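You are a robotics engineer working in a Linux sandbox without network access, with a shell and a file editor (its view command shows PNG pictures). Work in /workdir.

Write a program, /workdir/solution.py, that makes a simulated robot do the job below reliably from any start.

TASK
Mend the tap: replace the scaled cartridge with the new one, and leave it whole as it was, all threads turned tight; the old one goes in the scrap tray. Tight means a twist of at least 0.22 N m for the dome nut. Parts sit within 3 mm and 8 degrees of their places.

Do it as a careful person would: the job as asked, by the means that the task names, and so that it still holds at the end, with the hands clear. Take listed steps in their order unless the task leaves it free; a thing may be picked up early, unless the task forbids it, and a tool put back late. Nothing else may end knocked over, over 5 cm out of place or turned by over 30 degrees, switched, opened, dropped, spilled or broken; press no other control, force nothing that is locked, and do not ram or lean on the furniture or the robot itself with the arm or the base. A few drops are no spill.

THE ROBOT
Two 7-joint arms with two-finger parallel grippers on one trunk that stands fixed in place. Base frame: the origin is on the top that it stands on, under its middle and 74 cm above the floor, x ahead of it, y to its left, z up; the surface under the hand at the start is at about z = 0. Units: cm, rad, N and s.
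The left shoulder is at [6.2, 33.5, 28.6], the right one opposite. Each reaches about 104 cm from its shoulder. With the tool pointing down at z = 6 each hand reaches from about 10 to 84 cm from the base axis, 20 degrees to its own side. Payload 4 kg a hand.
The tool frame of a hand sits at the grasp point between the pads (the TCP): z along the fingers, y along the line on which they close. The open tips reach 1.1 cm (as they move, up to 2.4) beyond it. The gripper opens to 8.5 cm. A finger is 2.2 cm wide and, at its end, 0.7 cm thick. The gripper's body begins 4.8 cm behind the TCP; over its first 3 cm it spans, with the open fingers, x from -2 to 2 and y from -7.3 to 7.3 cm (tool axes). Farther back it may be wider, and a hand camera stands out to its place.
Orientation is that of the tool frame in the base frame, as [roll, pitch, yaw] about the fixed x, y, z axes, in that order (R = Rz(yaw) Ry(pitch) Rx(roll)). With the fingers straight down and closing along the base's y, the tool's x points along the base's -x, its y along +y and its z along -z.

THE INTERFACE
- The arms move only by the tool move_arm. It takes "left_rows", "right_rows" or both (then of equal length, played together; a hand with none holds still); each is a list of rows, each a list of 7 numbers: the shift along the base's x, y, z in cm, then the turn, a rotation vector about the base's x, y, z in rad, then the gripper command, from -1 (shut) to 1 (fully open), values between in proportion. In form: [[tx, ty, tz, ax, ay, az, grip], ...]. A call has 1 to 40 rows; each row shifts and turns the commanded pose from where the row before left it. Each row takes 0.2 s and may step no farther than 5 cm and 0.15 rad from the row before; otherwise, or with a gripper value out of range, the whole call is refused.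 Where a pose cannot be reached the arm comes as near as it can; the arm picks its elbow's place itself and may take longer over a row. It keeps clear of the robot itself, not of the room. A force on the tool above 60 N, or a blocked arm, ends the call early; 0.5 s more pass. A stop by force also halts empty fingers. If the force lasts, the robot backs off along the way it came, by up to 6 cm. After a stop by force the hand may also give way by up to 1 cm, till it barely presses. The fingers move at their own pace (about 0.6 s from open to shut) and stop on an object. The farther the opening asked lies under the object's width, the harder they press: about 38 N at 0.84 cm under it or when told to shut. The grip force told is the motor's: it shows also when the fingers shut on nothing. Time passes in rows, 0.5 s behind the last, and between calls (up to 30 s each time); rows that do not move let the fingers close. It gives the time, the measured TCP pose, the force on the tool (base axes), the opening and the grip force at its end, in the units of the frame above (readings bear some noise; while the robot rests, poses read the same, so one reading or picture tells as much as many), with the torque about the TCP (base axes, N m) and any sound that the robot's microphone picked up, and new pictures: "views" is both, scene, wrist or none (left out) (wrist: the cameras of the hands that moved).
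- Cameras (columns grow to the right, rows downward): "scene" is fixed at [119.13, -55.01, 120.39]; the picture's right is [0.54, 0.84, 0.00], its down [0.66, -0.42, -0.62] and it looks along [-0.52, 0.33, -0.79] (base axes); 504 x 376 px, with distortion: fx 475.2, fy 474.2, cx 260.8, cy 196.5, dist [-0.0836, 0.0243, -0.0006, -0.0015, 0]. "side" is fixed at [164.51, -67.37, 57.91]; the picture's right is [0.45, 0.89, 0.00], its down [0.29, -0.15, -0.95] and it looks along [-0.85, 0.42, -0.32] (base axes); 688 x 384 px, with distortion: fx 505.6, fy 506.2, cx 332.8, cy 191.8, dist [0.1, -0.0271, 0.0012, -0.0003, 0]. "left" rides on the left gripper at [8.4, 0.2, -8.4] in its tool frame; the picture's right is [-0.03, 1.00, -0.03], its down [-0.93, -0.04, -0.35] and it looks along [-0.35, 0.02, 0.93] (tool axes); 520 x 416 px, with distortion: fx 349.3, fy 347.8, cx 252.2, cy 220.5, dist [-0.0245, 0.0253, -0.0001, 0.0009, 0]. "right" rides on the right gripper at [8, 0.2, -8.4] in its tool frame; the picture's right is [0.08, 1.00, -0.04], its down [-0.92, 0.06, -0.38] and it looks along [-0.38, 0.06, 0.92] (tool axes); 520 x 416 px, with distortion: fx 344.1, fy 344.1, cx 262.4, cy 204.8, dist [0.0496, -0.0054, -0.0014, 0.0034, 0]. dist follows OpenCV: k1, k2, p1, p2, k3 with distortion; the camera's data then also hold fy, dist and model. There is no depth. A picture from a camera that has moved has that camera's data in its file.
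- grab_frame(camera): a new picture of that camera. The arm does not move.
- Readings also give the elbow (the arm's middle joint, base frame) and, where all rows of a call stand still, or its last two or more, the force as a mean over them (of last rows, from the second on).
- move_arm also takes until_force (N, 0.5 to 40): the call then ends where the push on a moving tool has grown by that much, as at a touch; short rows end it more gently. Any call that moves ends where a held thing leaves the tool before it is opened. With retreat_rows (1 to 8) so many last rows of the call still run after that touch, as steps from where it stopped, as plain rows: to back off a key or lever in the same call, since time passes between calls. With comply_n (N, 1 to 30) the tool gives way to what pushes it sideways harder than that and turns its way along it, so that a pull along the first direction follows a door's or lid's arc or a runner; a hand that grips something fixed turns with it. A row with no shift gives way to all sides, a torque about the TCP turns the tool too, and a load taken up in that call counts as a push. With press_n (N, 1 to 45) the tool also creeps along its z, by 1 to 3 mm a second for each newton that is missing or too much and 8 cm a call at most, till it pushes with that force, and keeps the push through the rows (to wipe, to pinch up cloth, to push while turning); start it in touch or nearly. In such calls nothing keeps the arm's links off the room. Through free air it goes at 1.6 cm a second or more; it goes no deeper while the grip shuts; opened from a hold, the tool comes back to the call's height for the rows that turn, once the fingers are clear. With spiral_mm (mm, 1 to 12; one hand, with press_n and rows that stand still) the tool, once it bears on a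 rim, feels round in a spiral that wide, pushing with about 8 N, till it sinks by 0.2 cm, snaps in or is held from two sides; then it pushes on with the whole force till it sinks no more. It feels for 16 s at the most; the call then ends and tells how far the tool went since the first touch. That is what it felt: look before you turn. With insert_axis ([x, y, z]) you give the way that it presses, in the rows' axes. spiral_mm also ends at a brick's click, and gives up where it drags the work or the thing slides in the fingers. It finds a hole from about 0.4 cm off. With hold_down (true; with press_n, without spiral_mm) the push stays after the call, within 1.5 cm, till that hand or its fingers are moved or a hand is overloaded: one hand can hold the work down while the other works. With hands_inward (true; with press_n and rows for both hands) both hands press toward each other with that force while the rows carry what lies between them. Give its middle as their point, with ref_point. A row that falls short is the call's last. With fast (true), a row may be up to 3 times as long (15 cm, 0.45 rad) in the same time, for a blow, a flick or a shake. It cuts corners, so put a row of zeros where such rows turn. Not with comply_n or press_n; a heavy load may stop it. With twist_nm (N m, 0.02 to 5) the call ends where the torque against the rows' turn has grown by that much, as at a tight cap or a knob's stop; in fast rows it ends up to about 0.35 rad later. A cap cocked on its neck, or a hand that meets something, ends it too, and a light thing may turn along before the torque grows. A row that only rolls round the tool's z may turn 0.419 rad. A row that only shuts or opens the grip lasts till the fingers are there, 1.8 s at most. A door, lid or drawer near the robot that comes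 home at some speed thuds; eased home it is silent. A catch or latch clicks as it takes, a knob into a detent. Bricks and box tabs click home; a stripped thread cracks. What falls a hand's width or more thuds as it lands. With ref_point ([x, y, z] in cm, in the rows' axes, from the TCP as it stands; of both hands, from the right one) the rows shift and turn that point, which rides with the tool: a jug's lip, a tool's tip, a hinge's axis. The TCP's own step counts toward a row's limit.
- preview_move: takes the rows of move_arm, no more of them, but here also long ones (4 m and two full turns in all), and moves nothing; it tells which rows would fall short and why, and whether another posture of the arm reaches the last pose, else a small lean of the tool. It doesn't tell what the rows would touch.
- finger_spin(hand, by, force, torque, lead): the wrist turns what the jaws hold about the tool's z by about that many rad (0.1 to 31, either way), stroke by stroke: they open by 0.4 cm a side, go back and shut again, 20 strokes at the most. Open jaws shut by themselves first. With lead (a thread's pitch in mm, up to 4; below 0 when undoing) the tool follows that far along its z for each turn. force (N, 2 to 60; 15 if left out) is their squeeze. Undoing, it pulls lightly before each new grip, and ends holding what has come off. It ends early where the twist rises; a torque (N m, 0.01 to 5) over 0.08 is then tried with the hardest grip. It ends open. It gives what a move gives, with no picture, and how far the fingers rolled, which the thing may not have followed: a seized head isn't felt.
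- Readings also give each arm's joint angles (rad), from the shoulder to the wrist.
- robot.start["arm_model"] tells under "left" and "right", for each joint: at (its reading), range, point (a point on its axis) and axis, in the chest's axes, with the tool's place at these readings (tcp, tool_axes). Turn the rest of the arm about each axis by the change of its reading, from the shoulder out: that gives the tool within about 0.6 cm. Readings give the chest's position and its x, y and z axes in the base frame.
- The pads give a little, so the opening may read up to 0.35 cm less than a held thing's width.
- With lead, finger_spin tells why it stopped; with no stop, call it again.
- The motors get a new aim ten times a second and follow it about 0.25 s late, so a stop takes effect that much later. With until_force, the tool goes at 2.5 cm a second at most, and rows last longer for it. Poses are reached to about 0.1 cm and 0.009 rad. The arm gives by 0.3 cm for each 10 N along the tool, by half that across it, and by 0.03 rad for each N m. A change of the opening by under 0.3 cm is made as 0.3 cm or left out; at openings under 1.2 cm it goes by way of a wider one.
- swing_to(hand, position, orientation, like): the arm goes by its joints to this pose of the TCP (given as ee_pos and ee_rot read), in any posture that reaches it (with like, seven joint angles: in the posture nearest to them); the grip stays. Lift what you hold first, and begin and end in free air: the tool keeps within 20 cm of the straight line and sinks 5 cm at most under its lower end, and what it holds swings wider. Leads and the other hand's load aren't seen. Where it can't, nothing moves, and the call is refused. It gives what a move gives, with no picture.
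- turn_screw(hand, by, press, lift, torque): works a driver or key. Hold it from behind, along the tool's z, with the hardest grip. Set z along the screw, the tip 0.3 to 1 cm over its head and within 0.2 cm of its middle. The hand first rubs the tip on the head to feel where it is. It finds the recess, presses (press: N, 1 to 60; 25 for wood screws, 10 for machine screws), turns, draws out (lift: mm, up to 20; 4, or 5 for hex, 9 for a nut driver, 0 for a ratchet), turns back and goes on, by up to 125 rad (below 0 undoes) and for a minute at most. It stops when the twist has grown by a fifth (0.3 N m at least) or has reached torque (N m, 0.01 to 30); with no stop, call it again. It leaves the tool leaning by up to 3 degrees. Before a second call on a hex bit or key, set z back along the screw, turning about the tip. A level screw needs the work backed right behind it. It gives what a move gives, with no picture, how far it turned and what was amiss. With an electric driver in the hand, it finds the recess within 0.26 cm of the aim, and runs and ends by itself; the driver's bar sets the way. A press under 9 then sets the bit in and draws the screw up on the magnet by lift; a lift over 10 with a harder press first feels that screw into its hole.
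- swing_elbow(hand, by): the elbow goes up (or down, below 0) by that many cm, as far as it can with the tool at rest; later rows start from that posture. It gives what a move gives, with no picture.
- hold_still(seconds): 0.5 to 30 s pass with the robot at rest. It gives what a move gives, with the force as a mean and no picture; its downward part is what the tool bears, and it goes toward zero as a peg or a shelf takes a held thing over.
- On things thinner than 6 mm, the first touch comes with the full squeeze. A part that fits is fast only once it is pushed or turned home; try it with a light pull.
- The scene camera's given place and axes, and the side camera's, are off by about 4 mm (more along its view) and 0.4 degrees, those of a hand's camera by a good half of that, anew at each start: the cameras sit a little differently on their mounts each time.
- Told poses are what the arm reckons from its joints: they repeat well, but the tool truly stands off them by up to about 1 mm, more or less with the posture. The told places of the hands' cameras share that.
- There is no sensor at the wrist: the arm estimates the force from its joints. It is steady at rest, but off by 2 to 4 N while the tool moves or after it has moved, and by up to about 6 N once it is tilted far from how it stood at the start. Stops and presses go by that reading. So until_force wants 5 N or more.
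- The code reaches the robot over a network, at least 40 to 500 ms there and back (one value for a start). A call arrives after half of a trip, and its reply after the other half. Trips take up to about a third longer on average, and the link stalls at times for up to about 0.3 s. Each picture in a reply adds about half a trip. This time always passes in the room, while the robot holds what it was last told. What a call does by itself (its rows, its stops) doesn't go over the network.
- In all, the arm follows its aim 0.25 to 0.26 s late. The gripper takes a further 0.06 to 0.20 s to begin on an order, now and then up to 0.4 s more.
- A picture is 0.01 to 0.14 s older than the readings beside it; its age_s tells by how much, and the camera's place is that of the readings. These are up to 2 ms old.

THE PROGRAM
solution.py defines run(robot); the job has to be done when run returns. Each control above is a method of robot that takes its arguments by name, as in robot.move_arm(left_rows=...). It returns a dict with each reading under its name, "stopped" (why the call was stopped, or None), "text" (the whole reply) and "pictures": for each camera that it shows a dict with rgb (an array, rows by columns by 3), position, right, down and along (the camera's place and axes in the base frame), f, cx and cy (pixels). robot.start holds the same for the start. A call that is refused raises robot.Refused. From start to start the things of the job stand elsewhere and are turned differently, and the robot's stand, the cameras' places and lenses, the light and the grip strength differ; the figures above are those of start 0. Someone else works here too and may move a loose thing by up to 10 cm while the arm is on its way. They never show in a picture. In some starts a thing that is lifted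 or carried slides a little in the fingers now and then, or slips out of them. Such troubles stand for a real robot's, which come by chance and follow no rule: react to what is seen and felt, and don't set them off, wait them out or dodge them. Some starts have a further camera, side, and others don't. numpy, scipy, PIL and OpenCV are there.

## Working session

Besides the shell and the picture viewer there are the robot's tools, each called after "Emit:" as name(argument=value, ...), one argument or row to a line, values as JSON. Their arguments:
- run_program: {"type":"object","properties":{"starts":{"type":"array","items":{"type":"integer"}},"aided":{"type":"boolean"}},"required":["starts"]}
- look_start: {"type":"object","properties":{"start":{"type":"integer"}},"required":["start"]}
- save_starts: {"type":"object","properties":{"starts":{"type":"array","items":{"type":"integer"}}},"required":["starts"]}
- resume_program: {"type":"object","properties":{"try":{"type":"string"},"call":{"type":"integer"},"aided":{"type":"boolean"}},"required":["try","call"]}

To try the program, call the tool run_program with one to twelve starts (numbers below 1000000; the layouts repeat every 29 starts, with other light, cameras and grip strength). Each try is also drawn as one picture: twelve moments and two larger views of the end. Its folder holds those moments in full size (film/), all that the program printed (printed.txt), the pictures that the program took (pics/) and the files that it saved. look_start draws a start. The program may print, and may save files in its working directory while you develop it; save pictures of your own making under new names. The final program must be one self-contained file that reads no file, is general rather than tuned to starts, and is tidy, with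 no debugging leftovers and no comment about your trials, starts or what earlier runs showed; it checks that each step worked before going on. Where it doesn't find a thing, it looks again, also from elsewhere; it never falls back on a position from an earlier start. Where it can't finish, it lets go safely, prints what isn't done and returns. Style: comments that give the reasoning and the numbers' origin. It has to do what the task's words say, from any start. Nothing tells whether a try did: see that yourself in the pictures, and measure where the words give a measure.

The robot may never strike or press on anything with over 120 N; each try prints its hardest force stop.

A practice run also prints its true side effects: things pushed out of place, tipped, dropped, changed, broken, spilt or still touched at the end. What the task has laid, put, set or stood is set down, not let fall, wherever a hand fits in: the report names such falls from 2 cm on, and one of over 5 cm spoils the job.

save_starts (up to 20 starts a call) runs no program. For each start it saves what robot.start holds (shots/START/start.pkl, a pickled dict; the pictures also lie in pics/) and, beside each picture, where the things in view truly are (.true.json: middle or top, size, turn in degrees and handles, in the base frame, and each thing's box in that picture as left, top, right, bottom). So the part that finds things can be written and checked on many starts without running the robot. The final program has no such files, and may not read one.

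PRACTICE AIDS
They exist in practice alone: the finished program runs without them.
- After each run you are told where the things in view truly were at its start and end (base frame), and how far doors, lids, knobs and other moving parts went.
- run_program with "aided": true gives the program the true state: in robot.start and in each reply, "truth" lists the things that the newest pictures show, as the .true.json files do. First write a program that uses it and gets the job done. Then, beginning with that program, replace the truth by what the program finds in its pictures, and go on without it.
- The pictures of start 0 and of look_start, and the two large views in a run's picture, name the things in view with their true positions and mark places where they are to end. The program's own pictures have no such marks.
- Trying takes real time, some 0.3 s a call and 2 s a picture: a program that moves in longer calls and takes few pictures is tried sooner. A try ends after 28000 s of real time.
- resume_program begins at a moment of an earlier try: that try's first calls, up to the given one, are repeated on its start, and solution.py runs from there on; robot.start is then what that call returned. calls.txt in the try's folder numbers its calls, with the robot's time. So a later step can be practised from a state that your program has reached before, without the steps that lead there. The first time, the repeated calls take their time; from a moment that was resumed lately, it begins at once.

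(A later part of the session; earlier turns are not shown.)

```bash
cd /workdir && cat src/c_arm.py
```

```text
# ---------------------------------------------------------------- the arms

OPEN = 8.5
TRUNK = balls([0, 0, 0], [-12, 0, 90], 5.0)


class Arm:
    """One arm. Rows go on from the commanded pose, not the measured one, so both are kept."""

    def __init__(self, robot, side):
        self.robot, self.side = robot, side
        model = robot.start["arm_model"][side]
        joints = np.array(model["point"]) + robot.start["chest position"]
        tcp = np.array(model["tcp"]) + robot.start["chest position"]
        self.shoulder = at_height(joints[0], joints[1][2])
        self.upper, self.fore, self.hand = np.linalg.norm(
            np.diff([joints[1], joints[3], joints[5], tcp], axis=0), axis=1)
        mirror = np.sign(model["axis"][0][2])
        self.signs = np.array([mirror, 1, -mirror, 1, -mirror, 1, -mirror])
        self.limits = np.array(model["range"]).T
        self.mount = np.zeros(6)
        self.read(robot.start)
        self.aim, self.tare = self.pose, self.force
        self.opening = min(self.width, OPEN)

    def read(self, reply):
        self.reply = reply
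        self.pose = Pose(reply[self.side + "_ee_pos"],
                         Rotation.from_euler("xyz", reply[self.side + "_ee_rot"]).as_matrix())
        self.force = np.array(reply[self.side + "_force"], float)
        self.twist = reply[self.side + "_wrist_torque"][2]
        self.width = reply[self.side + "_grip_width"]
        self.joints = np.array(reply[self.side + "_joint angles"], float)

    def picture(self):
        view = View(self.robot.grab_frame(camera=self.side)["pictures"][self.side])
        view.remount(self.mount)
        for piece in fingers(self.width):
            view.hide(self.pose(piece))
        return view

    # What the arm can reach

    def outward(self, point):
        return bearing(point - self.shoulder)

    def posture(self, pose):
        """Joint angles for a pose, with the elbow straight above the line from shoulder to wrist."""
        span = pose([0, 0, -self.hand]) - self.shoulder
        length, azimuth = np.linalg.norm(span), bearing(span)
        cosine = (length ** 2 - self.upper ** 2 - self.fore ** 2) / (2 * self.upper * self.fore)
        bend = np.arccos(np.clip(cosine, -1, 1))
        pitch = np.arccos(span[2] / length) - np.arctan2(
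            self.fore * np.sin(bend), self.upper + self.fore * np.cos(bend))
        wrist = (turn_z(azimuth) @ turn([0, pitch + bend, 0])).T @ pose.axes @ turn_z(np.pi)
        hand = np.array([bearing(wrist[:, 2]), np.arccos(np.clip(wrist[2, 2], -1, 1)),
                         bearing(wrist[2] * [-1, 1, 1])])
        if abs(hand[0]) > 2.0:  # the flipped wrist gives the same pose with less twist
            hand = hand * [1, -1, 1] + [np.pi, 0, np.pi]
        return self.signs * wrap(np.array([azimuth, pitch, 0, bend, *hand]))

    def forward(self, angles):
        """The elbow, the wrist and the tool's pose at some joint angles."""
        angles = self.signs * angles
        upper = Rotation.from_euler("ZYZ", angles[:3]).as_matrix()
        fore = upper @ turn([0, angles[3], 0])
        tool = fore @ Rotation.from_euler("ZYZ", angles[4:] + [0, 0, np.pi]).as_matrix()
        elbow = self.shoulder + self.upper * upper[:, 2]
        wrist = elbow + self.fore * fore[:, 2]
        return elbow, wrist, Pose(wrist + self.hand * tool[:, 2], tool)

    def room(self, *poses):
        """The least room (rad) that the joints have in these poses; below 0 is out of reach.
        The wrist must not come near straight or flip from one pose to the next either."""
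        angles = np.array([self.posture(pose) for pose in poses])
        return min((angles - self.limits[0] - JOINT_RESERVE[0]).min(),
                   (self.limits[1] - angles - JOINT_RESERVE[1]).min(),
                   np.abs(angles[:, 5]).min() - 0.3, 1.5 - np.ptp(angles[:, 4]))

    def pointing(self, point, back, top, roll=None, least_lean=0):
        """The most upright pose that points at `point` from `back` away and can withdraw to the
        height `top`. Leaning reaches what is too near or too far. None if nothing does."""
        out = self.outward(point)
        for lean in sorted(range(-45, 46, 3), key=abs):
            axes = tool_axes(out if roll is None else roll, lean * DEG, out)
            pose = Pose(point - back * axes[:, 2], axes)
            if abs(lean) >= least_lean and self.room(pose, withdrawn(pose, top)) > 0:
                return pose
        return None

    def strength(self, pose):
        """The upward pull (N) that is left once the shoulder (36 N m) and the wrist (8.3 N m)
        bear the arm's own weight, taken as 20, 21 and 9 N at the elbow, the wrist and the tool."""
        elbow, wrist, _ = self.forward(self.posture(pose))
        reaches = flat_distance([elbow, wrist, pose.origin], self.shoulder)
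        return min((3600 - reaches @ [20, 21, 9]) / reaches[2],
                   830 / max(flat_distance(wrist, pose.origin), 1) - 9)

    def links(self, pose):
        """The arm down to the middle of the hand, as balls; its tubes are about 10 cm thick."""
        elbow, wrist, _ = self.forward(self.posture(pose))
        corners = [at_height(self.shoulder, 0), self.shoulder, elbow, wrist, pose([0, 0, -20])]
        return np.vstack([balls(a, b, 5.0) for a, b in zip(corners, corners[1:])])

    def body(self, pose):
        return np.vstack([self.links(pose), hand_balls(pose)])

    # Moves

    def step(self, shift=(0, 0, 0), spin=(0, 0, 0), stride=2.0, turn_stride=0.14, **options):
        """Shift and turn the tool evenly, by so much in a row at most; gives the reply."""
        count = max(np.linalg.norm(shift) / stride, np.linalg.norm(spin) / turn_stride)
        count = int(np.clip(np.ceil(count), 1, 40))
        # The robot drops steps under 0.1 mm, so the running sum is what gets rounded.
        parts = np.diff(np.round(np.linspace(0, shift, count + 1), 2), axis=0)
        grip = 2 * self.opening / OPEN - 1
        rows = [[float(value) for value in (*part, *np.divide(spin, count), grip)] for part in parts]
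        reply = self.robot.move_arm(**{self.side + "_rows": rows}, **options)
        self.read(reply)
        stopped, short = reply["stopped"], "out of reach" in reply["text"]
        self.aim = self.pose if stopped or short else self.aim.moved(parts.sum(0), spin)
        if stopped and (not options or "left the tool" in stopped):
            raise Failed(f"the {self.side} arm was stopped: {stopped}")
        if short and not options:
            raise OutOfReach(f"the {self.side} arm does not reach where it should")
        return reply

    def move(self, pose, **options):
        spin = Rotation.from_matrix(pose.axes @ self.aim.axes.T).as_rotvec()
        return self.step(pose.origin - self.aim.origin, spin, **options)

    def feel(self, pose, force=7, stride=0.25):
        """Creep to a pose; True if something was touched first. The force is off by up to 4 N."""
        self.tare = self.force
        return bool(self.move(pose, stride=stride, until_force=force)["stopped"])

    def bear(self, force):
        """Press straight down on what has just been felt; True if it snapped in.
        The arm springs sideways as it is loaded, which would slide the tap. Moving along the
        unwanted force, by a little less than the arm gives (20 N a cm), takes that out."""
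        snapped = False
        for _ in range(14):
            excess = self.force - self.tare - force * UP
            if np.abs(excess).max() < 3:
                break
            snapped |= "snap" in self.step(np.clip(excess / 23, -0.6, 0.6), stride=0.3)["text"]
        if self.force[2] - self.tare[2] < force - 10:
            raise Failed(f"nothing bears the {self.side} hand's push")
        return snapped

    def draw(self, height, axis, keyed):
        """Draw what is held straight up out of a bore. It would jam if the hand were let spring
        aside and tilt under the load, so each small step takes that back. Twisting it to and fro
        about `axis` halves the pull; up to the height `keyed` its key leaves little play for that."""
        start, tare, twist = self.pose, self.force, 0.0
        for count in range(40):
            risen = self.pose.origin[2] - start.origin[2]
            if risen > height:
                return
            tilt = Rotation.from_matrix(turn_z(twist) @ start.axes @ self.pose.axes.T).as_rotvec()
            more = (-1) ** count * (8 if risen > keyed else 1.5) * DEG - twist
            # An aim more than 2.3 cm ahead (41 N) would count as a blocked arm.
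            up = min(0.3, 2.3 - (self.aim.origin[2] - self.pose.origin[2]))
            aside = (self.force - tare) / 30 + np.cross(more * UP, self.pose.origin - axis)
            self.step(at_height(aside, up), at_height(0.7 * tilt, more), stride=0.2, turn_stride=0.05)
            twist += more
            note('draw', self.pose.origin[2] - start.origin[2], (self.force - tare).round())
        raise Failed(f"the {self.side} hand's pull does not free it")

    def jaws(self, opening):
        self.opening = float(np.clip(opening, 0, OPEN))
        self.step()

    def grip(self, width):
        """Shut the jaws, which now and then are slow; False if they end at another width."""
        self.jaws(0)
        if self.width > width + 0.15:
            self.step()
        return abs(self.width - width) < 0.4

    def swing(self, pose):
        """Go by the joints into the posture that the planning assumes."""
        reply = self.robot.swing_to(
            hand=self.side, position=pose.origin.tolist(), like=self.posture(pose).tolist(),
            orientation=Rotation.from_matrix(pose.axes).as_euler("xyz").tolist())
        self.read(reply)
        self.aim = self.pose if reply["stopped"] else pose
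        if reply["stopped"]:
            raise Failed(f"the {self.side} arm was stopped: {reply['stopped']}")

    def way(self, start, pose, hop):
        """Poses on the joints' way from some angles to a pose, at the height of its higher end."""
        goal, level = self.posture(pose), max(self.forward(start)[2].origin[2], pose.origin[2])
        hops = int(np.abs(goal - start)[:6].max() / hop) + 1
        poses = [self.forward(angles)[2] for angles in np.linspace(start, goal, hops + 1)[1:-1]]
        return [Pose(at_height(via.origin, level), via.axes) for via in poses]

    def raise_elbow(self):
        """The elbow wanders sideways while the hand rolls, which uses up the joints' room."""
        if abs(self.joints[2]) > 0.4:
            self.read(self.robot.swing_elbow(hand=self.side, by=30))
            self.aim = self.pose

    def travel(self, pose):
        """Swing to a pose in free air, in hops that are too short to sag."""
        self.raise_elbow()
        roll = (self.posture(pose)[6] - self.joints[6]) * self.signs[6]
        if abs(roll) > 0.6 and self.aim.axes[2, 2] < -0.9:  # rows roll the hand sooner than a swing
            self.step(spin=roll * self.aim.axes[:, 2], turn_stride=0.25)
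        for via in self.way(self.joints, pose, 0.5):
            if self.room(via) > -0.05:
                with contextlib.suppress(self.robot.Refused):  # too near the other arm
                    self.swing(via)
        try:
            self.swing(pose)
        except self.robot.Refused:
            self.move(pose, turn_stride=0.07)

    @property
    def resting(self):
        """High over the table and folded to its own side, out of the other arm's way."""
        azimuth = np.copysign(60 * DEG, self.shoulder[1])
        return Pose(at_height(self.shoulder + 32 * heading(azimuth), 40), tool_axes(azimuth))


# Kept from the lower and upper joint limits (rad); the elbow stays bent enough to be steered.
JOINT_RESERVE = np.array([[0.2, 0.1, 0, 0.45, 0.2, 0.1, 0.15], [0.2, 0.1, 0, 0.08, 0.2, 0.1, 0.15]])


def withdrawn(pose, z):
    """The pose moved back along the fingers to the height z."""
    return Pose(pose([0, 0, (z - pose.origin[2]) / pose.axes[2, 2]]), pose.axes)


def pinch(point, axes, width):
    """The pose in which the tips end at a point; a leaning tool has its pads' lower corners there."""
    dip = axes[2, 0]
    return Pose(point + 0.3 * abs(dip) * UP - axes @ [-np.clip(3 * dip, -0.8, 0.8), 0, finger_tips(width)], axes)


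def finger_balls(pose, width):
    """The two fingers at some opening, more closely than hand_balls has them."""
    tips = finger_tips(width)
    return np.vstack([balls(pose([x, side * (width / 2 + 0.35), tips - 0.4]),
                            pose([x, side * (width / 2 + 1.5), tips - 4]), 0.45)
                      for side in (-1, 1) for x in (-0.7, 0.7)])


def hand_balls(pose):
    """Fingers, knuckles, palm and camera, from the gripper's given sizes."""
    rods = [([0, -2.5, 0], [0, 2.5, 0], 2.0), ([0, -5, -6], [0, 5, -6], 2.3),
            ([-1, 0, -11], [0, 0, -20], 5.0), ([8, 0, -10], [6, 0, -14], 3.3)]
    return np.vstack([balls(pose(a), pose(b), radius) for a, b, radius in rods])
```

```bash
cd /workdir && sed -n 1,420p src/f_job.py
```

```text
# ---------------------------------------------------------------- the job

MOUNT_SLACK = [0.2, 0.2, 0.25, 0.004, 0.004, 0.004]
STROKE, LEAD = 120 * DEG, 0.05
HOLD, TIGHT, PLAY = 35, 0.22, 1.5


class Part:
    """A loose part. `width` is where the jaws take it, `grip` how high over its foot the tips
    end, `seat` how high its foot stands on the tap, and `entry` how far it slides on there.
    `plain` is the share of its outline that shows as edges even in a poor picture."""

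    def __init__(self, name, shape, rests, height, width, grip, seat, entry, plain):
        self.name, self.shape, self.height, self.width = name, shape, height, width
        self.rests = [(np.eye(3), shape)] + rests
        self.grip, self.seat, self.entry, self.plain = grip, seat, entry, plain
        self.pose = None  # on the table
        self.held = None  # in the tool's frame
        self.proud = 0.0  # over its seat, as last felt
        self.astray = False  # since it fell, till it is seen upright on the table
        self.unchecked = False  # fitted, but its height not yet felt

    def floor(self, pose, scale):
        """The spot under the part's foot, at the level of its lowest point."""
        return pose.origin - standing(self.shape, scale, np.zeros(3), pose.axes).origin

    def balls(self, pose):
        end = [6, 0, 1] if self.shape is LEVER else [0, 0, self.height - 2]
        return balls(pose([0, 0, 0.5]), pose(end), 2.5)


class Job:
    def __init__(self, robot):
        self.robot = robot
        self.arms = [Arm(robot, "left"), Arm(robot, "right")]
        self.worker, self.helper = self.arms
        self.fitter = self.worker
        self.lever = Part("lever", LEVER, LEVER_RESTS, 2.3, 3.64, 0.3, LEVER_FOOT, 1.45, 0.38)
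        self.nut = Part("dome nut", NUT, NUT_RESTS, 2.76, 4.86, 0.35, NUT_FOOT, 4.75, 0.31)
        self.old, self.new = (
            Part(age + " cartridge", CARTRIDGE, CARTRIDGE_RESTS, 6.34, 2.22, 3.45, CARTRIDGE_FOOT, 2.85, 0.38)
            for age in ("old", "new"))
        self.parts = [self.lever, self.nut, self.old, self.new]
        self.mounted = [self.old, self.nut, self.lever]
        self.tap = self.tray = self.table = self.hold = self.touch_error = self.fallen = None
        self.scale, self.tap_score, self.troubles = 1.04, 0.0, 0
        self.missed = []  # grips that did not get a fallen part

    @property
    def level(self):
        """The height of the table."""
        return self.tap.origin[2]

    @property
    def safe(self):
        """The TCP's height at which the fingers and their load pass over the tap."""
        return self.level + 20 * self.scale

    def lifted(self, pose):
        """A pose at the safe height: drawn back along the fingers till they are clear, then raised."""
        clear = withdrawn(pose, min(pose.origin[2] + 7, self.safe))
        return Pose(at_height(clear.origin, self.safe), pose.axes)

    # Looking

    def look_round(self):
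        """Look all round with both hands; yields the views so far from one place after another."""
        views = []
        for x, y in ((42, 22), (54, 34), (30, 18)):
            posts = {arm: np.array([x, y * np.sign(arm.shoulder[1]), 42.0]) for arm in self.arms}
            # The hand that is nearer the middle makes way first.
            for arm in sorted(self.arms, key=lambda arm: arm.aim.origin[1] * arm.shoulder[1]):
                out = arm.outward(posts[arm])
                third = np.copysign(120 * DEG, wrap(arm.aim.yaw - out))
                arm.swing(Pose(posts[arm], tool_axes(out + third)))
                views.append(arm.picture())
                for _ in range(2):
                    arm.step(spin=-third * UP, turn_stride=0.3)
                    views.append(arm.picture())
            views.append(View(self.robot.grab_frame(camera="scene")["pictures"]["scene"]))
            yield views

    def survey(self):
        for arm in self.arms:
            with contextlib.suppress(Failed):  # as high as the first posture lets it go
                arm.step((42 - arm.aim.origin[2]) * UP)
        for views in self.look_round():
            views = views + [View(picture) for picture in self.robot.start["pictures"].values()]
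            score, middle, yaw = find_slab(views)
            cartridges = agreed(point for view in views for point in see_cartridge(view, 0.0))
            trays = agreed(point for view in views for point in see_tray(view, 0.0))
            note('survey', score, middle, yaw / DEG, cartridges[:2], trays[:2])
            if score > 0.3 and all(places and places[0][1] >= 2 for places in (cartridges, trays)):
                self.tap = Pose(at_height(middle, 0), turn_z(yaw))
                self.new.pose, self.tray = Pose(at_height(cartridges[0][0], 0), np.eye(3)), trays[0][0]
                self.table = Table(views, [(middle, 13), (self.tray, 12), (self.new.pose.origin, 5)])
                self.share_out()
                self.measure_tap()
                return
        raise Failed("the tap, the new cartridge and the tray are not all to be seen")

    def share_out(self):
        """The worker must stand upright over the tap, and had best reach the cartridge so too."""
        def merit(arm):
            def room(point, *heights):
                axes = tool_axes(arm.outward(point))
                return arm.room(*(Pose(at_height(point, z), axes) for z in heights))
            over_tap = room(self.tap.origin, 11, 21)
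            return over_tap > 0.1, room(self.new.pose.origin, 6, 21) > 0, over_tap

        self.helper, self.worker = sorted(self.arms, key=merit)
        self.fitter = self.worker

    def measure_tap(self):
        """Six close views give the tap's place and size and the error of the camera's bracket:
        rolling the hand shows that error across the tool, and leaning it shows it along the tool."""
        arm, views = self.worker, []
        arm.mount = np.zeros(6)
        self.helper.travel(self.helper.resting)
        middle = at_height(self.tap.origin, 4)
        out = arm.outward(middle)
        for roll, aside, lean in ((-110, 0, 0), (-110, 0, 21), (0, -5, 0), (0, 5, 0),
                                  (110, 0, 21), (110, 0, 0)):
            point = middle + aside * heading(out + np.pi / 2)
            pose = arm.pointing(point, 21, 24, out + roll * DEG, lean)
            if pose is not None:
                arm.travel(pose)
                views.append(arm.picture())
        # The column stands 1.85 behind the slab's middle; the lever shows which end is the front.
        fits, shape = [], WHOLE_TAP if self.lever in self.mounted else self.tap_shape()
        for axes in (self.tap.axes, turn_z(np.pi) @ self.tap.axes):
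            pose = Pose(self.tap.origin - 1.85 * self.scale * axes[:, 0], axes)
            slack = [1, 1, 1, 0, 0, 0.1, 0.05]
            rough = Fit(views, SLAB, pose, self.scale, slack, 1.5)
            fits.append(Fit(views, shape, rough.pose, rough.scale, slack + MOUNT_SLACK, 0.6))
        best = best_fit(fits)
        note('measure', [round(f.score, 2) for f in fits], best.pose.origin, best.pose.yaw / DEG, best.scale * 100, best.mount[:3], best.mount[3:] / DEG)
        if best.score < 0.25:
            raise Failed("the tap's outline is not to be made out")
        self.tap, self.scale, self.tap_score, arm.mount = best.pose, best.scale, best.score, best.mount

    def seat(self, part):
        return Pose(self.tap([0, 0, part.seat * self.scale]), self.tap.axes)

    def tap_shape(self):
        """What shows of the tap as it now is."""
        shape = SLAB + (NECK if len(self.mounted) < 2 else raised(NUT[:1], NUT_FOOT + self.nut.proud))
        for top in self.mounted[-1:]:
            shape = shape + raised(top.shape[1:], top.seat + top.proud)
        return shape

    def hide(self, view, shape, pose):
        for piece, _ in shape:
            view.hide(pose(piece * self.scale))

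    def look(self):
        """A picture by the working hand, with its load checked and masked out."""
        view = self.worker.picture()
        for part in self.parts:
            if part.held is not None and not part.astray:
                self.check_load(view, part)
        return view

    def check_tap(self):
        """The tap stands loose and may creep, so it is found anew before each step on it."""
        views, shape = [self.look()], self.tap_shape()

        def fit_from(*poses):
            return best_fit(Fit(views, shape, pose, self.scale, [0.5, 0.5, 0, 0, 0, 0.05], 0.7) for pose in poses)

        fit = fit_from(self.tap)
        if fit.score < 0.7 * self.tap_score:
            turned = [self.tap.moved(0, angle * DEG * UP) for angle in range(-30, 31, 2)]
            fit = fit_from(self.tap, *scan(views, shape, turned, self.scale, square(2.4, 0.15))[:3])
        note('tap', fit.score / self.tap_score, 'moved', fit.pose.origin - self.tap.origin, 'err', tap_error(fit.pose))
        if fit.score < 0.5 * self.tap_score:
            raise Failed("the tap is not where it was")
        moved, self.tap = flat_distance(fit.pose.origin, self.tap.origin), fit.pose
        return moved

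    def check_load(self, view, part):
        """A part turns a little as the jaws shut. Later it may slide down or swing between them."""
        tool = self.worker.pose
        was, pads = tool * part.held, tool([0, 0, finger_tips(self.worker.width) - 0.8])
        best = Fit([view], part.shape, was, self.scale, [0.15, 0.05, 0, 0, 0, 0.08], 0.3, tool.axes)
        pose, least = Pose(was.origin, best.pose.axes), best.score + 0.14
        swings = [Pose(pads, turn(angle * DEG * tool.axes[:, 1])) * was.moved(-pads)
                  for angle in range(-30, 31, 5)]
        for guess in scan([view], part.shape, swings, self.scale, np.outer(np.arange(0, -2, -0.1), UP))[:4]:
            fit = Fit([view], part.shape, guess, self.scale, [0.1, 0.05, 0.2, 0, 0.08, 0.08], 0.3, tool.axes)
            change = was.inverse() * fit.pose
            if fit.score > least and (change.origin[2] < -0.4 or change.tilt > 5 * DEG):
                pose, least = fit.pose, fit.score
        note('load', part.name, best.score, least, 'seen', off(tool, was, pose), 'true', off(tool, was, true_pose(part, self.scale)))
        part.held = tool.inverse() * pose
        self.hide(view, part.shape, pose)

    def hide_others(self, view, part, floors=True):
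        """Mask all known things but one part; without `floors`, the slab and the tray stay."""
        self.hide(view, self.tap_shape()[0 if floors else 2:], self.tap)
        if floors:
            view.hide(at_height(self.tray, self.level) + lathe((8.5, 1.0)))
        for other in self.parts:
            if other is not part and other.pose is not None:
                self.hide(view, other.shape, other.pose)

    def match(self, views, part, places, axes, shape, slack):
        """Fits of a part that rests in one way within 2 cm of any of some places."""
        def poses(yaws):
            return [standing(shape, self.scale, place, turn_z(yaw * DEG) @ axes) for place in places for yaw in yaws]

        if abs(axes[2, 2]) < 0.5:
            guesses = scan(views, shape, poses(range(0, 360, 9)), self.scale, square(2.2, 0.22))[:3]
        else:
            # The round pieces look the same however the part is turned, so they give the place first.
            rounds = [(piece, crisp) for piece, crisp in shape if len(piece) > 8 and abs(piece[:, 1].mean()) < 0.1]
            guesses = []
            for place in scan(views, rounds, poses([0]), self.scale, square(2, 0.16))[:3]:
                yaws = np.arange(0, 360, 6) * DEG if part is self.lever else [0]
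                if part is self.new:
                    place = Fit(views, rounds, place, self.scale, [0.3, 0.3], 0.3).pose
                    yaws = [key_direction(views[0], place.origin, self.scale)]
                turned = [place.moved(0, yaw * UP) for yaw in yaws]
                guesses += scan(views, shape, turned, self.scale, square(0.6, 0.12))[:2]
        return [Fit(views, shape, pose, self.scale, slack, 0.3) for pose in guesses]

    def see_part(self, part, reach):
        """Look for an upright part within `reach` of where it was; gives the best fit, or None."""
        view, was = self.look(), at_height(part.pose.origin, self.level)
        self.hide_others(view, part)
        if part is self.new:
            places = [at_height(place, self.level) for place in see_cartridge(view, self.level, (0.3, 0.15))
                      if flat_distance(place, was) < reach + 3]
        else:
            places = was + square(reach, 4)
        fits = [fit for fit in self.match([view], part, places, *part.rests[0], [0.3, 0.3, 0, 0, 0, 0.1])
                if len(outline(view, part.shape, fit.pose, self.scale)[0])
                > 0.7 * len(outline(view, part.shape, fit.pose, self.scale, masked=False)[0])]
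        best = best_fit(fits)
        note('see', part.name, reach, best and best.score, best and best.pose.origin, 'err', best and off(Pose([0, 0, 0], np.eye(3)), true_pose(part, self.scale), best.pose))
        return best if best and best.score > 0.75 * part.plain else None

    def trust(self, fit):
        """How surely a fit is a fallen part. Other things' edges give about 0.07 more by chance
        than the bare table does, and the tray's corners twice that. Failed grips count against it."""
        place = fit.pose.origin
        cluttered = self.table.bare_radius(place)[0] < 2 or place[2] > self.level + 3
        chance = 0.14 if flat_distance(place, self.tray) < 10 else 0.07 * cluttered
        misses = sum(flat_distance(place, tool.origin) < 3 for tool in self.missed)
        return (2 * fit.closure + fit.score) / 3 - chance - 0.04 * misses

    def see_astray(self, part, point, close):
        """The best fit of a part in any rest, from three views over a point: right there if
        `close`, else anywhere in sight on the slab, in the tray or on the table."""
        def fits_at(places):
            return [fit for place in places for rest in part.rests
                    for fit in self.match(views, part, [place], *rest, [0.3, 0.3, 0.1, 0.1, 0.1, 0.1])]

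        views = [self.look() for _ in itertools.islice(self.go_round(point), 3)]
        if not views:
            return None
        for view in views:
            self.hide_others(view, part, floors=False)
        if close:
            fits = fits_at([point])
        else:
            slab = self.tap(self.scale * np.array(list(itertools.product((-5, -1, 2, 5.5, 9), (-3.7, 0, 3.7), [2.9]))))
            floors = np.vstack([slab, at_height(self.tray, self.level + 0.4) + square(4, 4)])
            fits = fits_at(floors[flat_distance(floors, point) < 12])
            for view in views:
                self.hide_others(view, part)
            spots = at_height(point, self.level) + square(22, 1)
            busy = busy_places(views, spots[self.table.bare_radius(spots) > -4], 8)
            fits += fits_at([at_height(point, self.level)] + busy)
        return max(fits, key=self.trust, default=None)

    def go_round(self, point):
        """Takes the working hand to one place after another that shows a point's surroundings."""
        arm = self.worker
        for aside, roll in ((0, 0), (0, 120), (0, -120), (10, -120), (10, 0), (10, 120)):
            roll = arm.outward(point) + roll * DEG
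            post = arm.pointing(point + aside * heading(roll) + 3 * UP, 3, self.safe, roll)
            if post is not None:
                with contextlib.suppress(OutOfReach):
                    arm.travel(withdrawn(post, self.safe))
                yield

    def find(self, part):
        """Look for a part from above, and from other sides till it is plain to see."""
        was, fits = part.pose.origin, []
        for _ in () if part.astray else self.go_round(was):
            fit = self.see_part(part, 12)
            if fit:
                fits.append(fit)
                if fit.score > part.plain + 0.05 or flat_distance(fit.pose.origin, was) < 1.5:
                    break
        part.pose = best_fit(fits).pose if fits else self.search(part)
        part.astray = (part.pose.tilt > 7 * DEG or part.pose.origin[2] > self.level + 1
                       or flat_distance(part.pose.origin, self.tray) < 7)

    def search(self, part):
        """The pose of a part that has fallen, sought ever farther from where it was.
        What is seen from aside must be confirmed from right above."""
        self.worker.jaws(OPEN)
        was, found = part.pose.origin, []
        around = was + 20 * heading(np.arange(0, 360, 72) * DEG)
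        # The hand must stay 12 cm from tall things, so what lies near them is seen from aside.
        around = around[(self.table.bare_radius(around) > -4) & (self.table.at(self.table.open, around) > 12)]
        for point in sorted([was, self.tap.origin, self.tray, *around], key=lambda point: flat_distance(point, was)):
            fit = self.see_astray(part, point, close=False)
            note('guess', part.name, fit and (round(self.trust(fit), 2), fit.pose.origin.round(1)))
            if fit and self.trust(fit) > 0.15 and flat_distance(fit.pose.origin, point) > 4:
                fit = self.see_astray(part, part.floor(fit.pose, self.scale), close=True)
            note('search', fit and (round(self.trust(fit), 2), fit.pose.origin.round(1), round(fit.pose.yaw / DEG), round(fit.pose.tilt / DEG)), miss(part, fit, self.scale))
            if fit and self.trust(fit) > 0.24:
                found.append(fit)
                if self.trust(fit) > 0.3:
                    break
        if not found:
            raise Failed(f"the {part.name} is not to be seen")
        return max(found, key=self.trust).pose

    def find_tray(self):
        """Look for the tray, of which the hand may hide a part; gives how far it has moved."""
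        was = self.tray
        for _ in itertools.chain([None], self.go_round(was)):
            seen = see_tray(self.look(), self.level)
            note('tray', self.tray, seen)
            if seen:
                self.tray = min(seen, key=lambda middle: flat_distance(middle, was))
                return flat_distance(was, self.tray)
        raise Failed("the tray is not to be seen")

    # Keeping clear

    def obstacles(self, but=None):
        """The job's own things, as balls."""
        scale, tap = self.scale, self.tap
        rods = [(tap([0, 0, 3]), tap([0, 0, 12.5 * scale]), 2.7),
                (tap([0, 0, 7 * scale]), tap([10 * scale, 0, 7 * scale]), 1.5)]
        corners = tap(scale * box(-5.7, 9.4, 4.3, 1.3, 1.3)[::2])
        rods += [(a, b, 1.5) for a, b in itertools.combinations(corners, 2)]
        rods += [(at_height(self.tray + 7 * side, self.level),) * 2 + (2.5,)
                 for side in heading(np.arange(0, 360, 30) * DEG)]
        parts = [part for part in self.parts if part.pose is not None and part is not but]
        return np.vstack([balls(*rod) for rod in rods] + [part.balls(part.pose) for part in parts])

    def clearance(self, pose, but=None):
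        """How far the worker, in this pose, stays from everything."""
        hand = hand_balls(pose)
        robot = np.vstack([TRUNK, self.helper.body(self.helper.aim)])
        return min(gap(hand, self.obstacles(but)), self.table.gap(hand), gap(self.worker.body(pose), robot) - 2)

    def approach(self, tool, but=None):
        """The clearance on the way down to a pose."""
        way = [withdrawn(tool, tool.origin[2] + height) for height in (0, 3.5, 7)] + [self.lifted(tool)]
        return min(self.clearance(pose, but) for pose in way)

    def finger_room(self, tool, part, width):
        """How far the fingers, opened for a part, stay from the slab and the other things."""
        tips = finger_balls(tool, width * self.scale + PLAY)
        outside = np.abs(self.tap.inverse()(tips[:, :3]) / self.scale - [1.85, 0, 0]) - [8.85, 5.6, 2.8]
        return min(outside.max(axis=1).min() * self.scale - tips[0, 3], gap(tips, self.obstacles(part)) + 0.6)

    def placing(self, part, spot, roll, rest=np.eye(3), tilt=0.0):
        """The tool's pose that sets the held part on a spot, in some rest or tilted outward."""
        out, back = self.worker.outward(spot), part.held.inverse()
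        axes = turn(tilt * heading(out + np.pi / 2)) @ turn_z(out + roll - bearing(rest @ back.axes[:, 0])) @ rest
        return standing(part.shape, self.scale, spot, axes) * back

    def parking(self, part, rest):
        """A spot and a roll to set the held part down: on bare table, clear of all, near the tap."""
        arm, found = self.worker, []
        rolls = (90, -90, 60, -60, 120, -120, 30, -30, 0) if part.astray else (0, 70, -70, 140, -140)
        lane = np.vstack([hand_balls(pose) for pose in self.way_to_hold(self.hold)[1:]])
        spots = at_height(self.tap.origin, self.level) + square(45, 2.5)
        for spot, bare in zip(spots, self.table.bare_radius(spots)):
            again = Pose(spot + 2 * UP, tool_axes(self.fitter.outward(spot)))
            if bare < 4 or self.fitter.room(again, withdrawn(again, self.safe)) < 0:
                continue
            # The upright tool reaches from 25 to 69 cm; the middle of that is best.
            awkward = max(abs(flat_distance(spot, self.fitter.shoulder) - 47) - 12, 0)
            for rank, roll in enumerate(np.multiply(rolls, DEG)):
                pose = self.placing(part, spot, roll, rest)
                if arm.room(pose, self.lifted(pose)) > 0.03:
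                    clear = min(self.clearance(pose), gap(part.balls(pose * part.held), lane) - 1, 6)
                    if clear > 0.5:
                        found.append((4 * clear + 3 * min(bare, 10) - awkward - 0.7 * rank
                                      - 0.3 * flat_distance(spot, self.tap.origin), pose, spot, roll))

        def rightable(item):
            """A part that is left lying must lie where the wrist can lean far enough to turn it up."""
            grips = self.astray_grips(part, item[1] * part.held)
            return rest[2, 2] > 0.6 or any(
                self.fitter.room(tool, self.lifted(tool)) > 0.08 and self.approach(tool) > 1
                for tool, _, spin in grips if spin.any())

        def merit_with_way(item):
            way = arm.way(arm.joints, self.lifted(item[1]), 0.2)
            return item[0] + 4 * min(3, self.approach(item[1]), *map(self.clearance, way))

        found.sort(key=lambda item: -item[0])
        found = list(itertools.islice(filter(rightable, found), 40 if part.astray else 150)) or found[:40]
        if not found:
            return None
        _, _, spot, roll = max(found, key=merit_with_way)
        note('parking', part.name, spot, roll, self.table.bare_radius(spot))
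        return spot, roll, rest

    # The helper

    def holding_pose(self):
        """Shut fingers on the slab beside the column, lying low with the camera underneath, so
        that the worker's hand fits in over them. The spout takes up 55 degrees to either side."""
        worker, helper, found = self.worker, self.helper, []
        waiting = np.vstack([TRUNK, worker.body(worker.aim)])
        working = np.vstack([TRUNK, worker.body(withdrawn(worker.aim, self.level + 13))])
        working = working[working[:, 2] > self.level + 20]
        things = self.obstacles()
```

```bash
cd /workdir && sed -n 420,780p src/f_job.py
```

```text
        things = self.obstacles()
        things = things[flat_distance(things[:, :3], self.tap.origin) > 4]
        for angle, twist in itertools.product(range(55, 306, 5), (0, -12, 12, -24, 24)):
            azimuth = self.tap.yaw + angle * DEG
            axes = tool_axes(azimuth + twist * DEG, 52 * DEG, azimuth)
            corners = box(-1.1, 1.1, 0.7, 2.4, 2.4) @ axes.T
            touch = 4.3 * self.scale * heading(angle * DEG) + 2.8 * self.scale * UP
            pose = Pose(self.tap(touch) - at_height(axes @ [1.1, 0, 2.4], corners[:, 2].min()), axes)
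            way = self.way_to_hold(pose)
            room = helper.room(*way)
            if room < 0:
                continue
            way = helper.way(helper.posture(helper.resting), way[0], 0.2)[-6:] + way
            swept = np.vstack([helper.body(via) for via in way])
            clear = [gap(swept, waiting), gap(helper.body(pose), working) + 2,
                     min(gap(hand_balls(via)[-3:], things) for via in way[-2:]) + 2,
                     self.table.gap(swept[flat_distance(swept[:, :3], helper.shoulder) > 15], 0.45) + 3]
            # The farther inside the slab's edge it presses, the less the tap tips under a pull.
            inside = min(5.6 - abs(touch[1]) / self.scale, 7.0 + touch[0] / self.scale)
            merit = 3 * min(*clear, 5) + np.minimum(clear, 10).mean() + 10 * min(room, 0.3)
            found.append((merit + 1.5 * inside - abs(twist) / 12, min(clear), pose, angle, twist, room, np.array(clear)))
        best = max(found, key=lambda item: item[0], default=(0, -1, None))
        note('hold', *best[3:])
        if best[1] < 0:
            raise Failed("the second hand finds no room to hold the tap down")
        return best[2]

    def way_to_hold(self, pose):
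        beside = Pose(pose([0, 0, -10]) + 5 * UP, pose.axes)
        return [Pose(at_height(beside.origin, 33), pose.axes), beside, pose]

    def hold_tap(self):
        """The tap weighs about 18 N: it would lift with its push fits and spin with its nut."""
        arm = self.helper
        self.hold = self.holding_pose()
        above, beside, pose = self.way_to_hold(self.hold)
        arm.jaws(0)
        arm.travel(above)
        arm.move(beside)
        arm.swing(beside)
        if self.check_tap() > 0.7 or arm.feel(pose.moved(0.9 * UP), force=12, stride=1.0):
            raise Failed("the way to the slab is not free")
        if not arm.feel(pose.moved(-1.2 * UP)):
            raise Failed("the second hand does not feel the slab")
        note('touch', arm.pose.origin - pose.origin)
        arm.bear(HOLD - 8)
        # Without hold_down, each stop of the other hand would end the push.
        arm.step(press_n=HOLD, insert_axis=[0, 0, -1], hold_down=True)

    def let_tap_go(self):
        arm = self.helper
        arm.move(arm.pose.moved(0.8 * UP), stride=0.5)
        for pose in reversed(self.way_to_hold(self.hold)[:2]):
            if pose.origin[2] > arm.aim.origin[2]:
                arm.move(pose)
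        arm.travel(arm.resting)

    def hand_over(self, arm):
        """Let this arm do the work from now on."""
        if arm is not self.worker:
            self.worker.travel(self.worker.resting)
            self.worker, self.helper = self.helper, self.worker

    # Handling parts

    def grip_pose(self, part, pose, axes):
        """Where the tool grips an upright part."""
        return pinch(pose([0, 0, part.grip * self.scale]), axes, part.width * self.scale)

    def averted(self, arm):
        """The roll over the tap that turns an arm's camera away from the other shoulder."""
        out = arm.outward(self.tap.origin)
        away = bearing(self.tap.origin - arm.shoulder * [1, -1, 1])
        return out + np.clip(wrap(away - out), -100 * DEG, 100 * DEG)

    def pulling_grip(self, part):
        """The arm and the tool's axes for a pull of up to 36 N. A far-stretched arm has less;
        leaning the wrist toward the shoulder gains some, and the other arm may be the nearer one."""
        found, need = [], 36 if part is self.lever or self.troubles else 25
        for arm, lean in itertools.product(self.arms, range(-35, 36, 5)):
            roll = arm.outward(self.tap.origin)
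            if part is self.lever:  # its arm has to pass between the fingers
                aside = wrap(2 * (roll - self.tap.yaw)) / 2
                roll += np.clip(aside, -12 * DEG, 12 * DEG) * (lean != 0) - aside
            elif lean == 0:
                roll = self.averted(arm)
            tool = self.grip_pose(part, self.seat(part), tool_axes(roll, lean * DEG, roll))
            free = tool.moved((part.entry + 2.5) * UP)
            if arm.room(tool, free, self.lifted(tool), self.lifted(free)) > 0:
                merit = min(arm.strength(tool), need) - abs(lean) / 20 - 8 * (arm is not self.fitter)
                found.append((merit, arm, tool.axes, lean, arm.strength(tool)))
        if not found:
            raise Failed(f"no arm reaches the {part.name}")
        note('pull', part.name, max(found, key=lambda item: item[0])[1].side, *max(found, key=lambda item: item[0])[3:])
        return max(found, key=lambda item: item[0])[1:3]

    def over_tap(self, roll=None):
        roll = self.averted(self.worker) if roll is None else roll
        self.worker.travel(Pose(at_height(self.tap.origin, self.safe), tool_axes(roll)))
        self.check_tap()

    def poised(self, part, tool, clear):
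        """A grip pose, withdrawn till the tips are `clear` over the part's top."""
        return withdrawn(tool, tool.origin[2] + (part.height - part.grip) * self.scale + clear)

    def open_for(self, part):
        self.worker.jaws(part.width * self.scale + PLAY)

    def take(self, part, pose, tool, width=None):
        """Go down round a part with the open jaws, and shut them."""
        arm = self.worker
        arm.move(self.poised(part, tool, 0.6), stride=1.0)
        if arm.feel(tool) and arm.feel(tool) and arm.pose.origin[2] > tool.origin[2] + 0.4:
            raise Failed(f"the fingers meet something beside the {part.name}")
        if not arm.grip((width or part.width) * self.scale):
            raise Failed(f"the jaws shut to {arm.width:.1f} cm, which is not the {part.name}")
        part.held = arm.pose.inverse() * pose
        part.held.origin[1] = (tool.inverse() * pose).origin[1]  # the jaws centre it
        part.pose = None

    def gauge(self, part):
        """Feel for a part's top with the tips; False if it is not on the tap. The first touch,
        on the lever as it was, tells how far touch and pictures differ (up to 0.4 cm)."""
        arm = self.worker
        arm.jaws(2.7 * self.scale if part is self.nut else 0)  # astride the cartridge's collar
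        top = self.seat(part)([0, 0, part.height * self.scale + finger_tips(arm.opening)])
        arm.move(Pose(at_height(top, arm.aim.origin[2]), arm.aim.axes))
        if not arm.feel(Pose(top - 0.9 * UP, arm.aim.axes)):
            return False
        if self.touch_error is None:
            self.touch_error = arm.pose.origin[2] - top[2]
        part.proud = arm.pose.origin[2] - top[2] - self.touch_error
        note('gauge', part.name, part.proud)
        return part.proud > -0.5  # any lower, it is the part underneath

    def push_home(self, part):
        """Push on the part's top harder than any push fit needs (36 N); True if it snapped in."""
        arm = self.worker
        if not self.gauge(part) or part.proud > part.entry - 0.5:
            raise Failed(f"the {part.name} has not gone on")
        touch = arm.pose
        snapped = arm.bear(45)
        arm.move(touch.moved(1.0 * UP), stride=0.5)
        return snapped

    def check_home(self, part, tolerance):
        if not self.gauge(part) or not -0.25 < part.proud < tolerance:
            raise Failed(f"the {part.name} does not sit at its height")
        self.rise()
        self.check_tap()

    def rise(self):
        arm, top = self.worker, self.lifted(self.worker.aim)
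        if flat_distance(top.origin, arm.aim.origin) > 0.2:
            arm.move(withdrawn(arm.aim, min(arm.aim.origin[2] + 7, self.safe)), stride=1.5)
        arm.move(top, stride=1.5)

    def release(self, part):
        self.worker.jaws(self.worker.width + 1.3)
        part.held = None
        self.rise()

    def set_down(self, part, tool):
        arm = self.worker
        arm.move(tool.moved(2 * UP), stride=1.5)
        if not arm.feel(tool.moved(-2 * UP)):
            raise Failed(f"nothing bears the {part.name}")
        note('setdown', arm.pose.origin - tool.origin)
        if arm.pose.origin[2] > tool.origin[2] + 1.4 and not self.troubles and not part.astray:
            raise Failed(f"something is in the way under the {part.name}")
        pose = arm.pose * part.held
        part.pose = Pose(at_height(pose.origin, self.level), turn_z(pose.yaw))
        self.release(part)

    def rest(self, part):
        """How the held part is to be set down: upright, or as it lay if it is astray."""
        return (self.worker.pose * part.held).axes if part.astray else np.eye(3)

    def park(self, part, spin=(0, 0, 0)):
        """Set the held part aside, turned by `spin` if there is room for that."""
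        place = self.parking(part, turn(spin) @ self.rest(part)) or self.parking(part, self.rest(part))
        if place is None:
            raise Failed(f"there is no free place for the {part.name}")
        self.worker.travel(self.lifted(self.placing(part, *place)))
        self.look()
        self.set_down(part, self.placing(part, *place))
        self.hand_over(self.fitter)

    def put_in_tray(self, part):
        """Set a part in the tray's middle, tilted only as far as the reach needs. The floor is 0.4 high."""
        arm, rest = self.worker, self.rest(part)
        for _ in range(5):
            floor = at_height(self.tray, self.level + 0.4)
            tools = (self.placing(part, floor, roll * DEG, rest, tilt * DEG)
                     for tilt in sorted(range(-90, 91, 3), key=abs) for roll in (0, 90, -90, 140, -140))
            tool = next((tool for tool in tools if arm.room(tool, self.lifted(tool)) > 0), None)
            if tool is None:
                raise Failed("the tray is out of reach")
            arm.travel(self.lifted(tool))
            if self.find_tray() < 1.5:
                arm.travel(self.lifted(tool))
                self.set_down(part, tool)
                return
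        raise Failed("the tray does not stay in one place")

    def picking_axes(self, part):
        """How to take an upright part so that the wrist can turn it to the spout's direction over
        the tap. None if the fingers have no room for that."""
        arm, found = self.worker, []
        for offset in ((0, 180, 20, -20, 160, -160) if part is self.lever else range(-180, 180, 10)):
            tool, there = (self.grip_pose(part, pose, tool_axes(pose.yaw + offset * DEG))
                           for pose in (part.pose, self.seat(part)))
            room = arm.room(tool, self.lifted(tool))
            if part is not self.nut:
                room = min(room, arm.room(there) - 0.1)
            # The key and the lever's arm are seen best when they point at the camera.
            hidden = abs(offset) / 180 + 3 * (part is self.new and abs(offset) > 90)
            if room > 0 and self.finger_room(tool, part, part.width) > 0.2:
                found.append((20 * min(room, 0.05) + min(self.clearance(tool, part), 3) - hidden, tool.axes))
        if found:
            return max(found, key=lambda item: item[0])[1]
        tool = arm.pointing(part.pose([0, 0, part.grip]), 2.3, self.safe, least_lean=3)
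        return tool.axes if tool and self.finger_room(tool, part, part.width) > 0.2 else None

    def astray_grips(self, part, pose):
        """Grips for a part however it lies: (tool, width, turn toward upright when it is set down).
        A tool that leans by 45 degrees one way at first, and then the other, gives a quarter turn."""
        def grips(point, width, ways, leans=(0, 18, 33, 45), need=0):
            for way, roll, lean in itertools.product(ways, (0, np.pi), leans):
                angle = min(lean + (47 if roll else 57), need)  # less where the camera comes underneath
                yield (pinch(point, tool_axes(way + roll, lean * DEG, way), self.scale * width), width,
                       (angle > need - 11) * angle * DEG * heading(way - np.pi / 2))

        def on_axis(height):
            return pose([0, 0, self.scale * height])

        tilt, headward, lever = pose.tilt / DEG, bearing(pose.axes[:, 2]), part is self.lever
        ways = pose.yaw + np.arange(0, 360, 15 if lever else 30) * DEG
        if tilt < 45:
            yield from grips(on_axis(part.grip), part.width,
                             ways[np.abs(np.sin(ways - pose.yaw)) < 0.6] if lever else ways)
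        elif tilt > 145:  # the tips end over the lever's arm
            point = on_axis(part.height - 0.8)
            yield from grips(point, part.width, ways[6::12] if lever else ways, (33, 45), 90)
            yield from grips(point, part.width, ways, (0, 18))
        elif part.shape is CARTRIDGE:  # by its body
            point = on_axis(2.0) - 1.25 * UP
            yield from grips(point, 3.28, [headward], need=tilt)
            yield from grips(point, 3.28, [headward + np.pi])
        else:  # tipped up to 42 degrees, a flat part settles on its foot
            point = on_axis(0.35 if lever else 0.8) - 1.25 * UP  # beside the lever's arm
            yield from grips(point, part.width, [headward], (0, 18) if lever else (0, 18, 33, 45), tilt - 42)
            yield from grips(point, part.width, [headward + np.pi], (18, 33))
            if tilt < 110:  # or high up by its faces
                ways = headward + np.array([90, -90]) * DEG
                for tool, width, _ in grips(on_axis(part.height / 2) + 0.25 * UP, part.height, ways):
                    yield tool, width, (tilt - 42) * DEG * heading(headward - np.pi / 2)

    def way_out(self, part):
        """The least shift straight away from the column that frees a part from under the spout."""
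        away = heading(bearing(part.pose.origin - self.tap.origin))
        spout = balls(self.tap.origin, self.tap([10 * self.scale, 0, 0]), 1.0) * [1, 1, 0, 1]
        return away * next((far for far in range(12)
                            if gap(part.balls(part.pose.moved(far * away)) * [1, 1, 0, 1], spout) > 0), 12)

    def astray_grip(self, part):
        """The best of those grips that has room and has not failed already, or None."""
        found, out = [], self.way_out(part)
        for tool, width, spin in self.astray_grips(part, part.pose):
            room = self.worker.room(tool, self.lifted(tool), tool.moved(out))
            if room > 0 and not any(flat_distance(tool.origin, missed.origin) < 2.5
                                    and np.allclose(tool.axes, missed.axes, atol=0.35) for missed in self.missed):
                clear = min(self.approach(tool, part) + 0.7, self.finger_room(tool, part, width))
                leaning = max(tool.axes[2, 2], (turn(spin) @ tool.axes)[2, 2])
                if clear > 0.1:
                    found.append((2 * min(clear, 1.2) + min(room, 0.3) + 2 * spin.any() - leaning, tool, width, spin))
        return max(found, key=lambda item: item[0])[1:] if found else None

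    def drag_clear(self, part):
        """Where the fingers have no room beside a part, their shut tips draw it away by its top."""
        arm, things, found = self.worker, self.obstacles(part), []
        middle = part.pose([0, 0, min(part.height / 2, 1.6) * self.scale])
        top = at_height(middle, 2 * middle[2] - part.floor(part.pose, self.scale)[2])
        for way, roll, lean in itertools.product(np.arange(0, 360, 20) * DEG, (0, np.pi), (0, 25 * DEG)):
            tool, shift = pinch(top, tool_axes(way + roll, lean, way), 0), 5 * heading(way)
            if arm.room(tool, self.lifted(tool), tool.moved(shift)) > 0:
                free = sum(min(gap(part.balls(part.pose.moved(share * shift)), things), 3) for share in (0.3, 1))
                # The tips are slimmer than hand_balls has them, hence the 2 cm.
                clear = min(self.approach(pose.moved(2 * UP), part) for pose in (tool, tool.moved(shift)))
                if clear > -0.5:
                    bare = min(self.table.bare_radius(middle + shift)[0], 5)
                    found.append((free + min(clear, 2) + 0.4 * bare - lean, tool, shift))
        if not found:
            raise Failed(f"the {part.name} is out of reach")
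        _, tool, shift = max(found, key=lambda item: item[0])
        note('drag', part.name, shift, 180 - tool.tilt / DEG)
        arm.travel(self.lifted(tool))
        arm.jaws(0)
        self.come_down(part, tool, 1.5)
        if not arm.feel(tool.moved(-1.5 * UP)):
            raise Failed(f"the {part.name} is not to be felt")
        arm.step(-0.3 * UP)  # 5 N
        arm.feel(arm.aim.moved(shift), force=15, stride=0.4)
        self.rise()

    def come_down(self, part, tool, height):
        """Come to some height over a pose, ready to stop: there is little room where things fall."""
        for over in (7, height):
            if self.worker.feel(withdrawn(tool, tool.origin[2] + over), force=12, stride=1.0):
                raise Failed(f"the way to the {part.name} is not free")

    def retrieve(self, part):
        """Pick a part up as it lies; gives the turn toward upright that the grip allows."""
        arm, grip = self.worker, self.astray_grip(part)
        for _ in range(2):
            if grip is None:
                self.drag_clear(part)
                self.find(part)
                grip = self.astray_grip(part)
        if grip is None:
            raise Failed(f"the fingers find no room round the {part.name}")
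        (tool, width, spin), out = grip, self.way_out(part)
        note('retrieve', part.name, 'width', width, 'lean', 180 - tool.tilt / DEG, 'spin', np.linalg.norm(spin) / DEG, 'out', out)
        self.missed.append(tool)
        arm.travel(self.lifted(tool))
        arm.jaws(width * self.scale + PLAY)
        self.come_down(part, tool, 3.5)
        self.take(part, part.pose, tool, width)
        self.missed.clear()
        if out.any():
            arm.step(0.6 * UP)
            arm.feel(arm.aim.moved(out), force=12, stride=0.5)
        self.rise()
        return spin

    def fetch(self, part):
        """Pick a part up with the tool upright. One that only a leaning tool reaches is parked first."""
        arm = self.worker
        self.find(part)
        for count in range(10):
            axes = None if part.astray else self.picking_axes(part)
            if axes is None:
                self.park(part, self.retrieve(part))
                self.find(part)
                continue
            was, tool = part.pose, self.grip_pose(part, part.pose, axes)
            arm.travel(self.lifted(tool))
            self.open_for(part)
            arm.move(self.poised(part, tool, 2.0), stride=1.5)
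            # A last look from close by is the most exact, and shows if someone has moved the part.
            fit = self.see_part(part, 0)
            seen = part.pose = fit.pose if fit else was
            turned = 0 if part is self.nut else wrap(part.pose.yaw - was.yaw)
            if fit is None or flat_distance(seen.origin, was.origin) > 1.5:
                part.astray = count > 1  # if it keeps missing, it may not be upright
                self.rise()
                self.find(part)
            elif tool.axes[2, 2] > -0.9999:
                self.take(part, seen, self.grip_pose(part, seen, tool.axes))
                self.rise()
                self.park(part)
```

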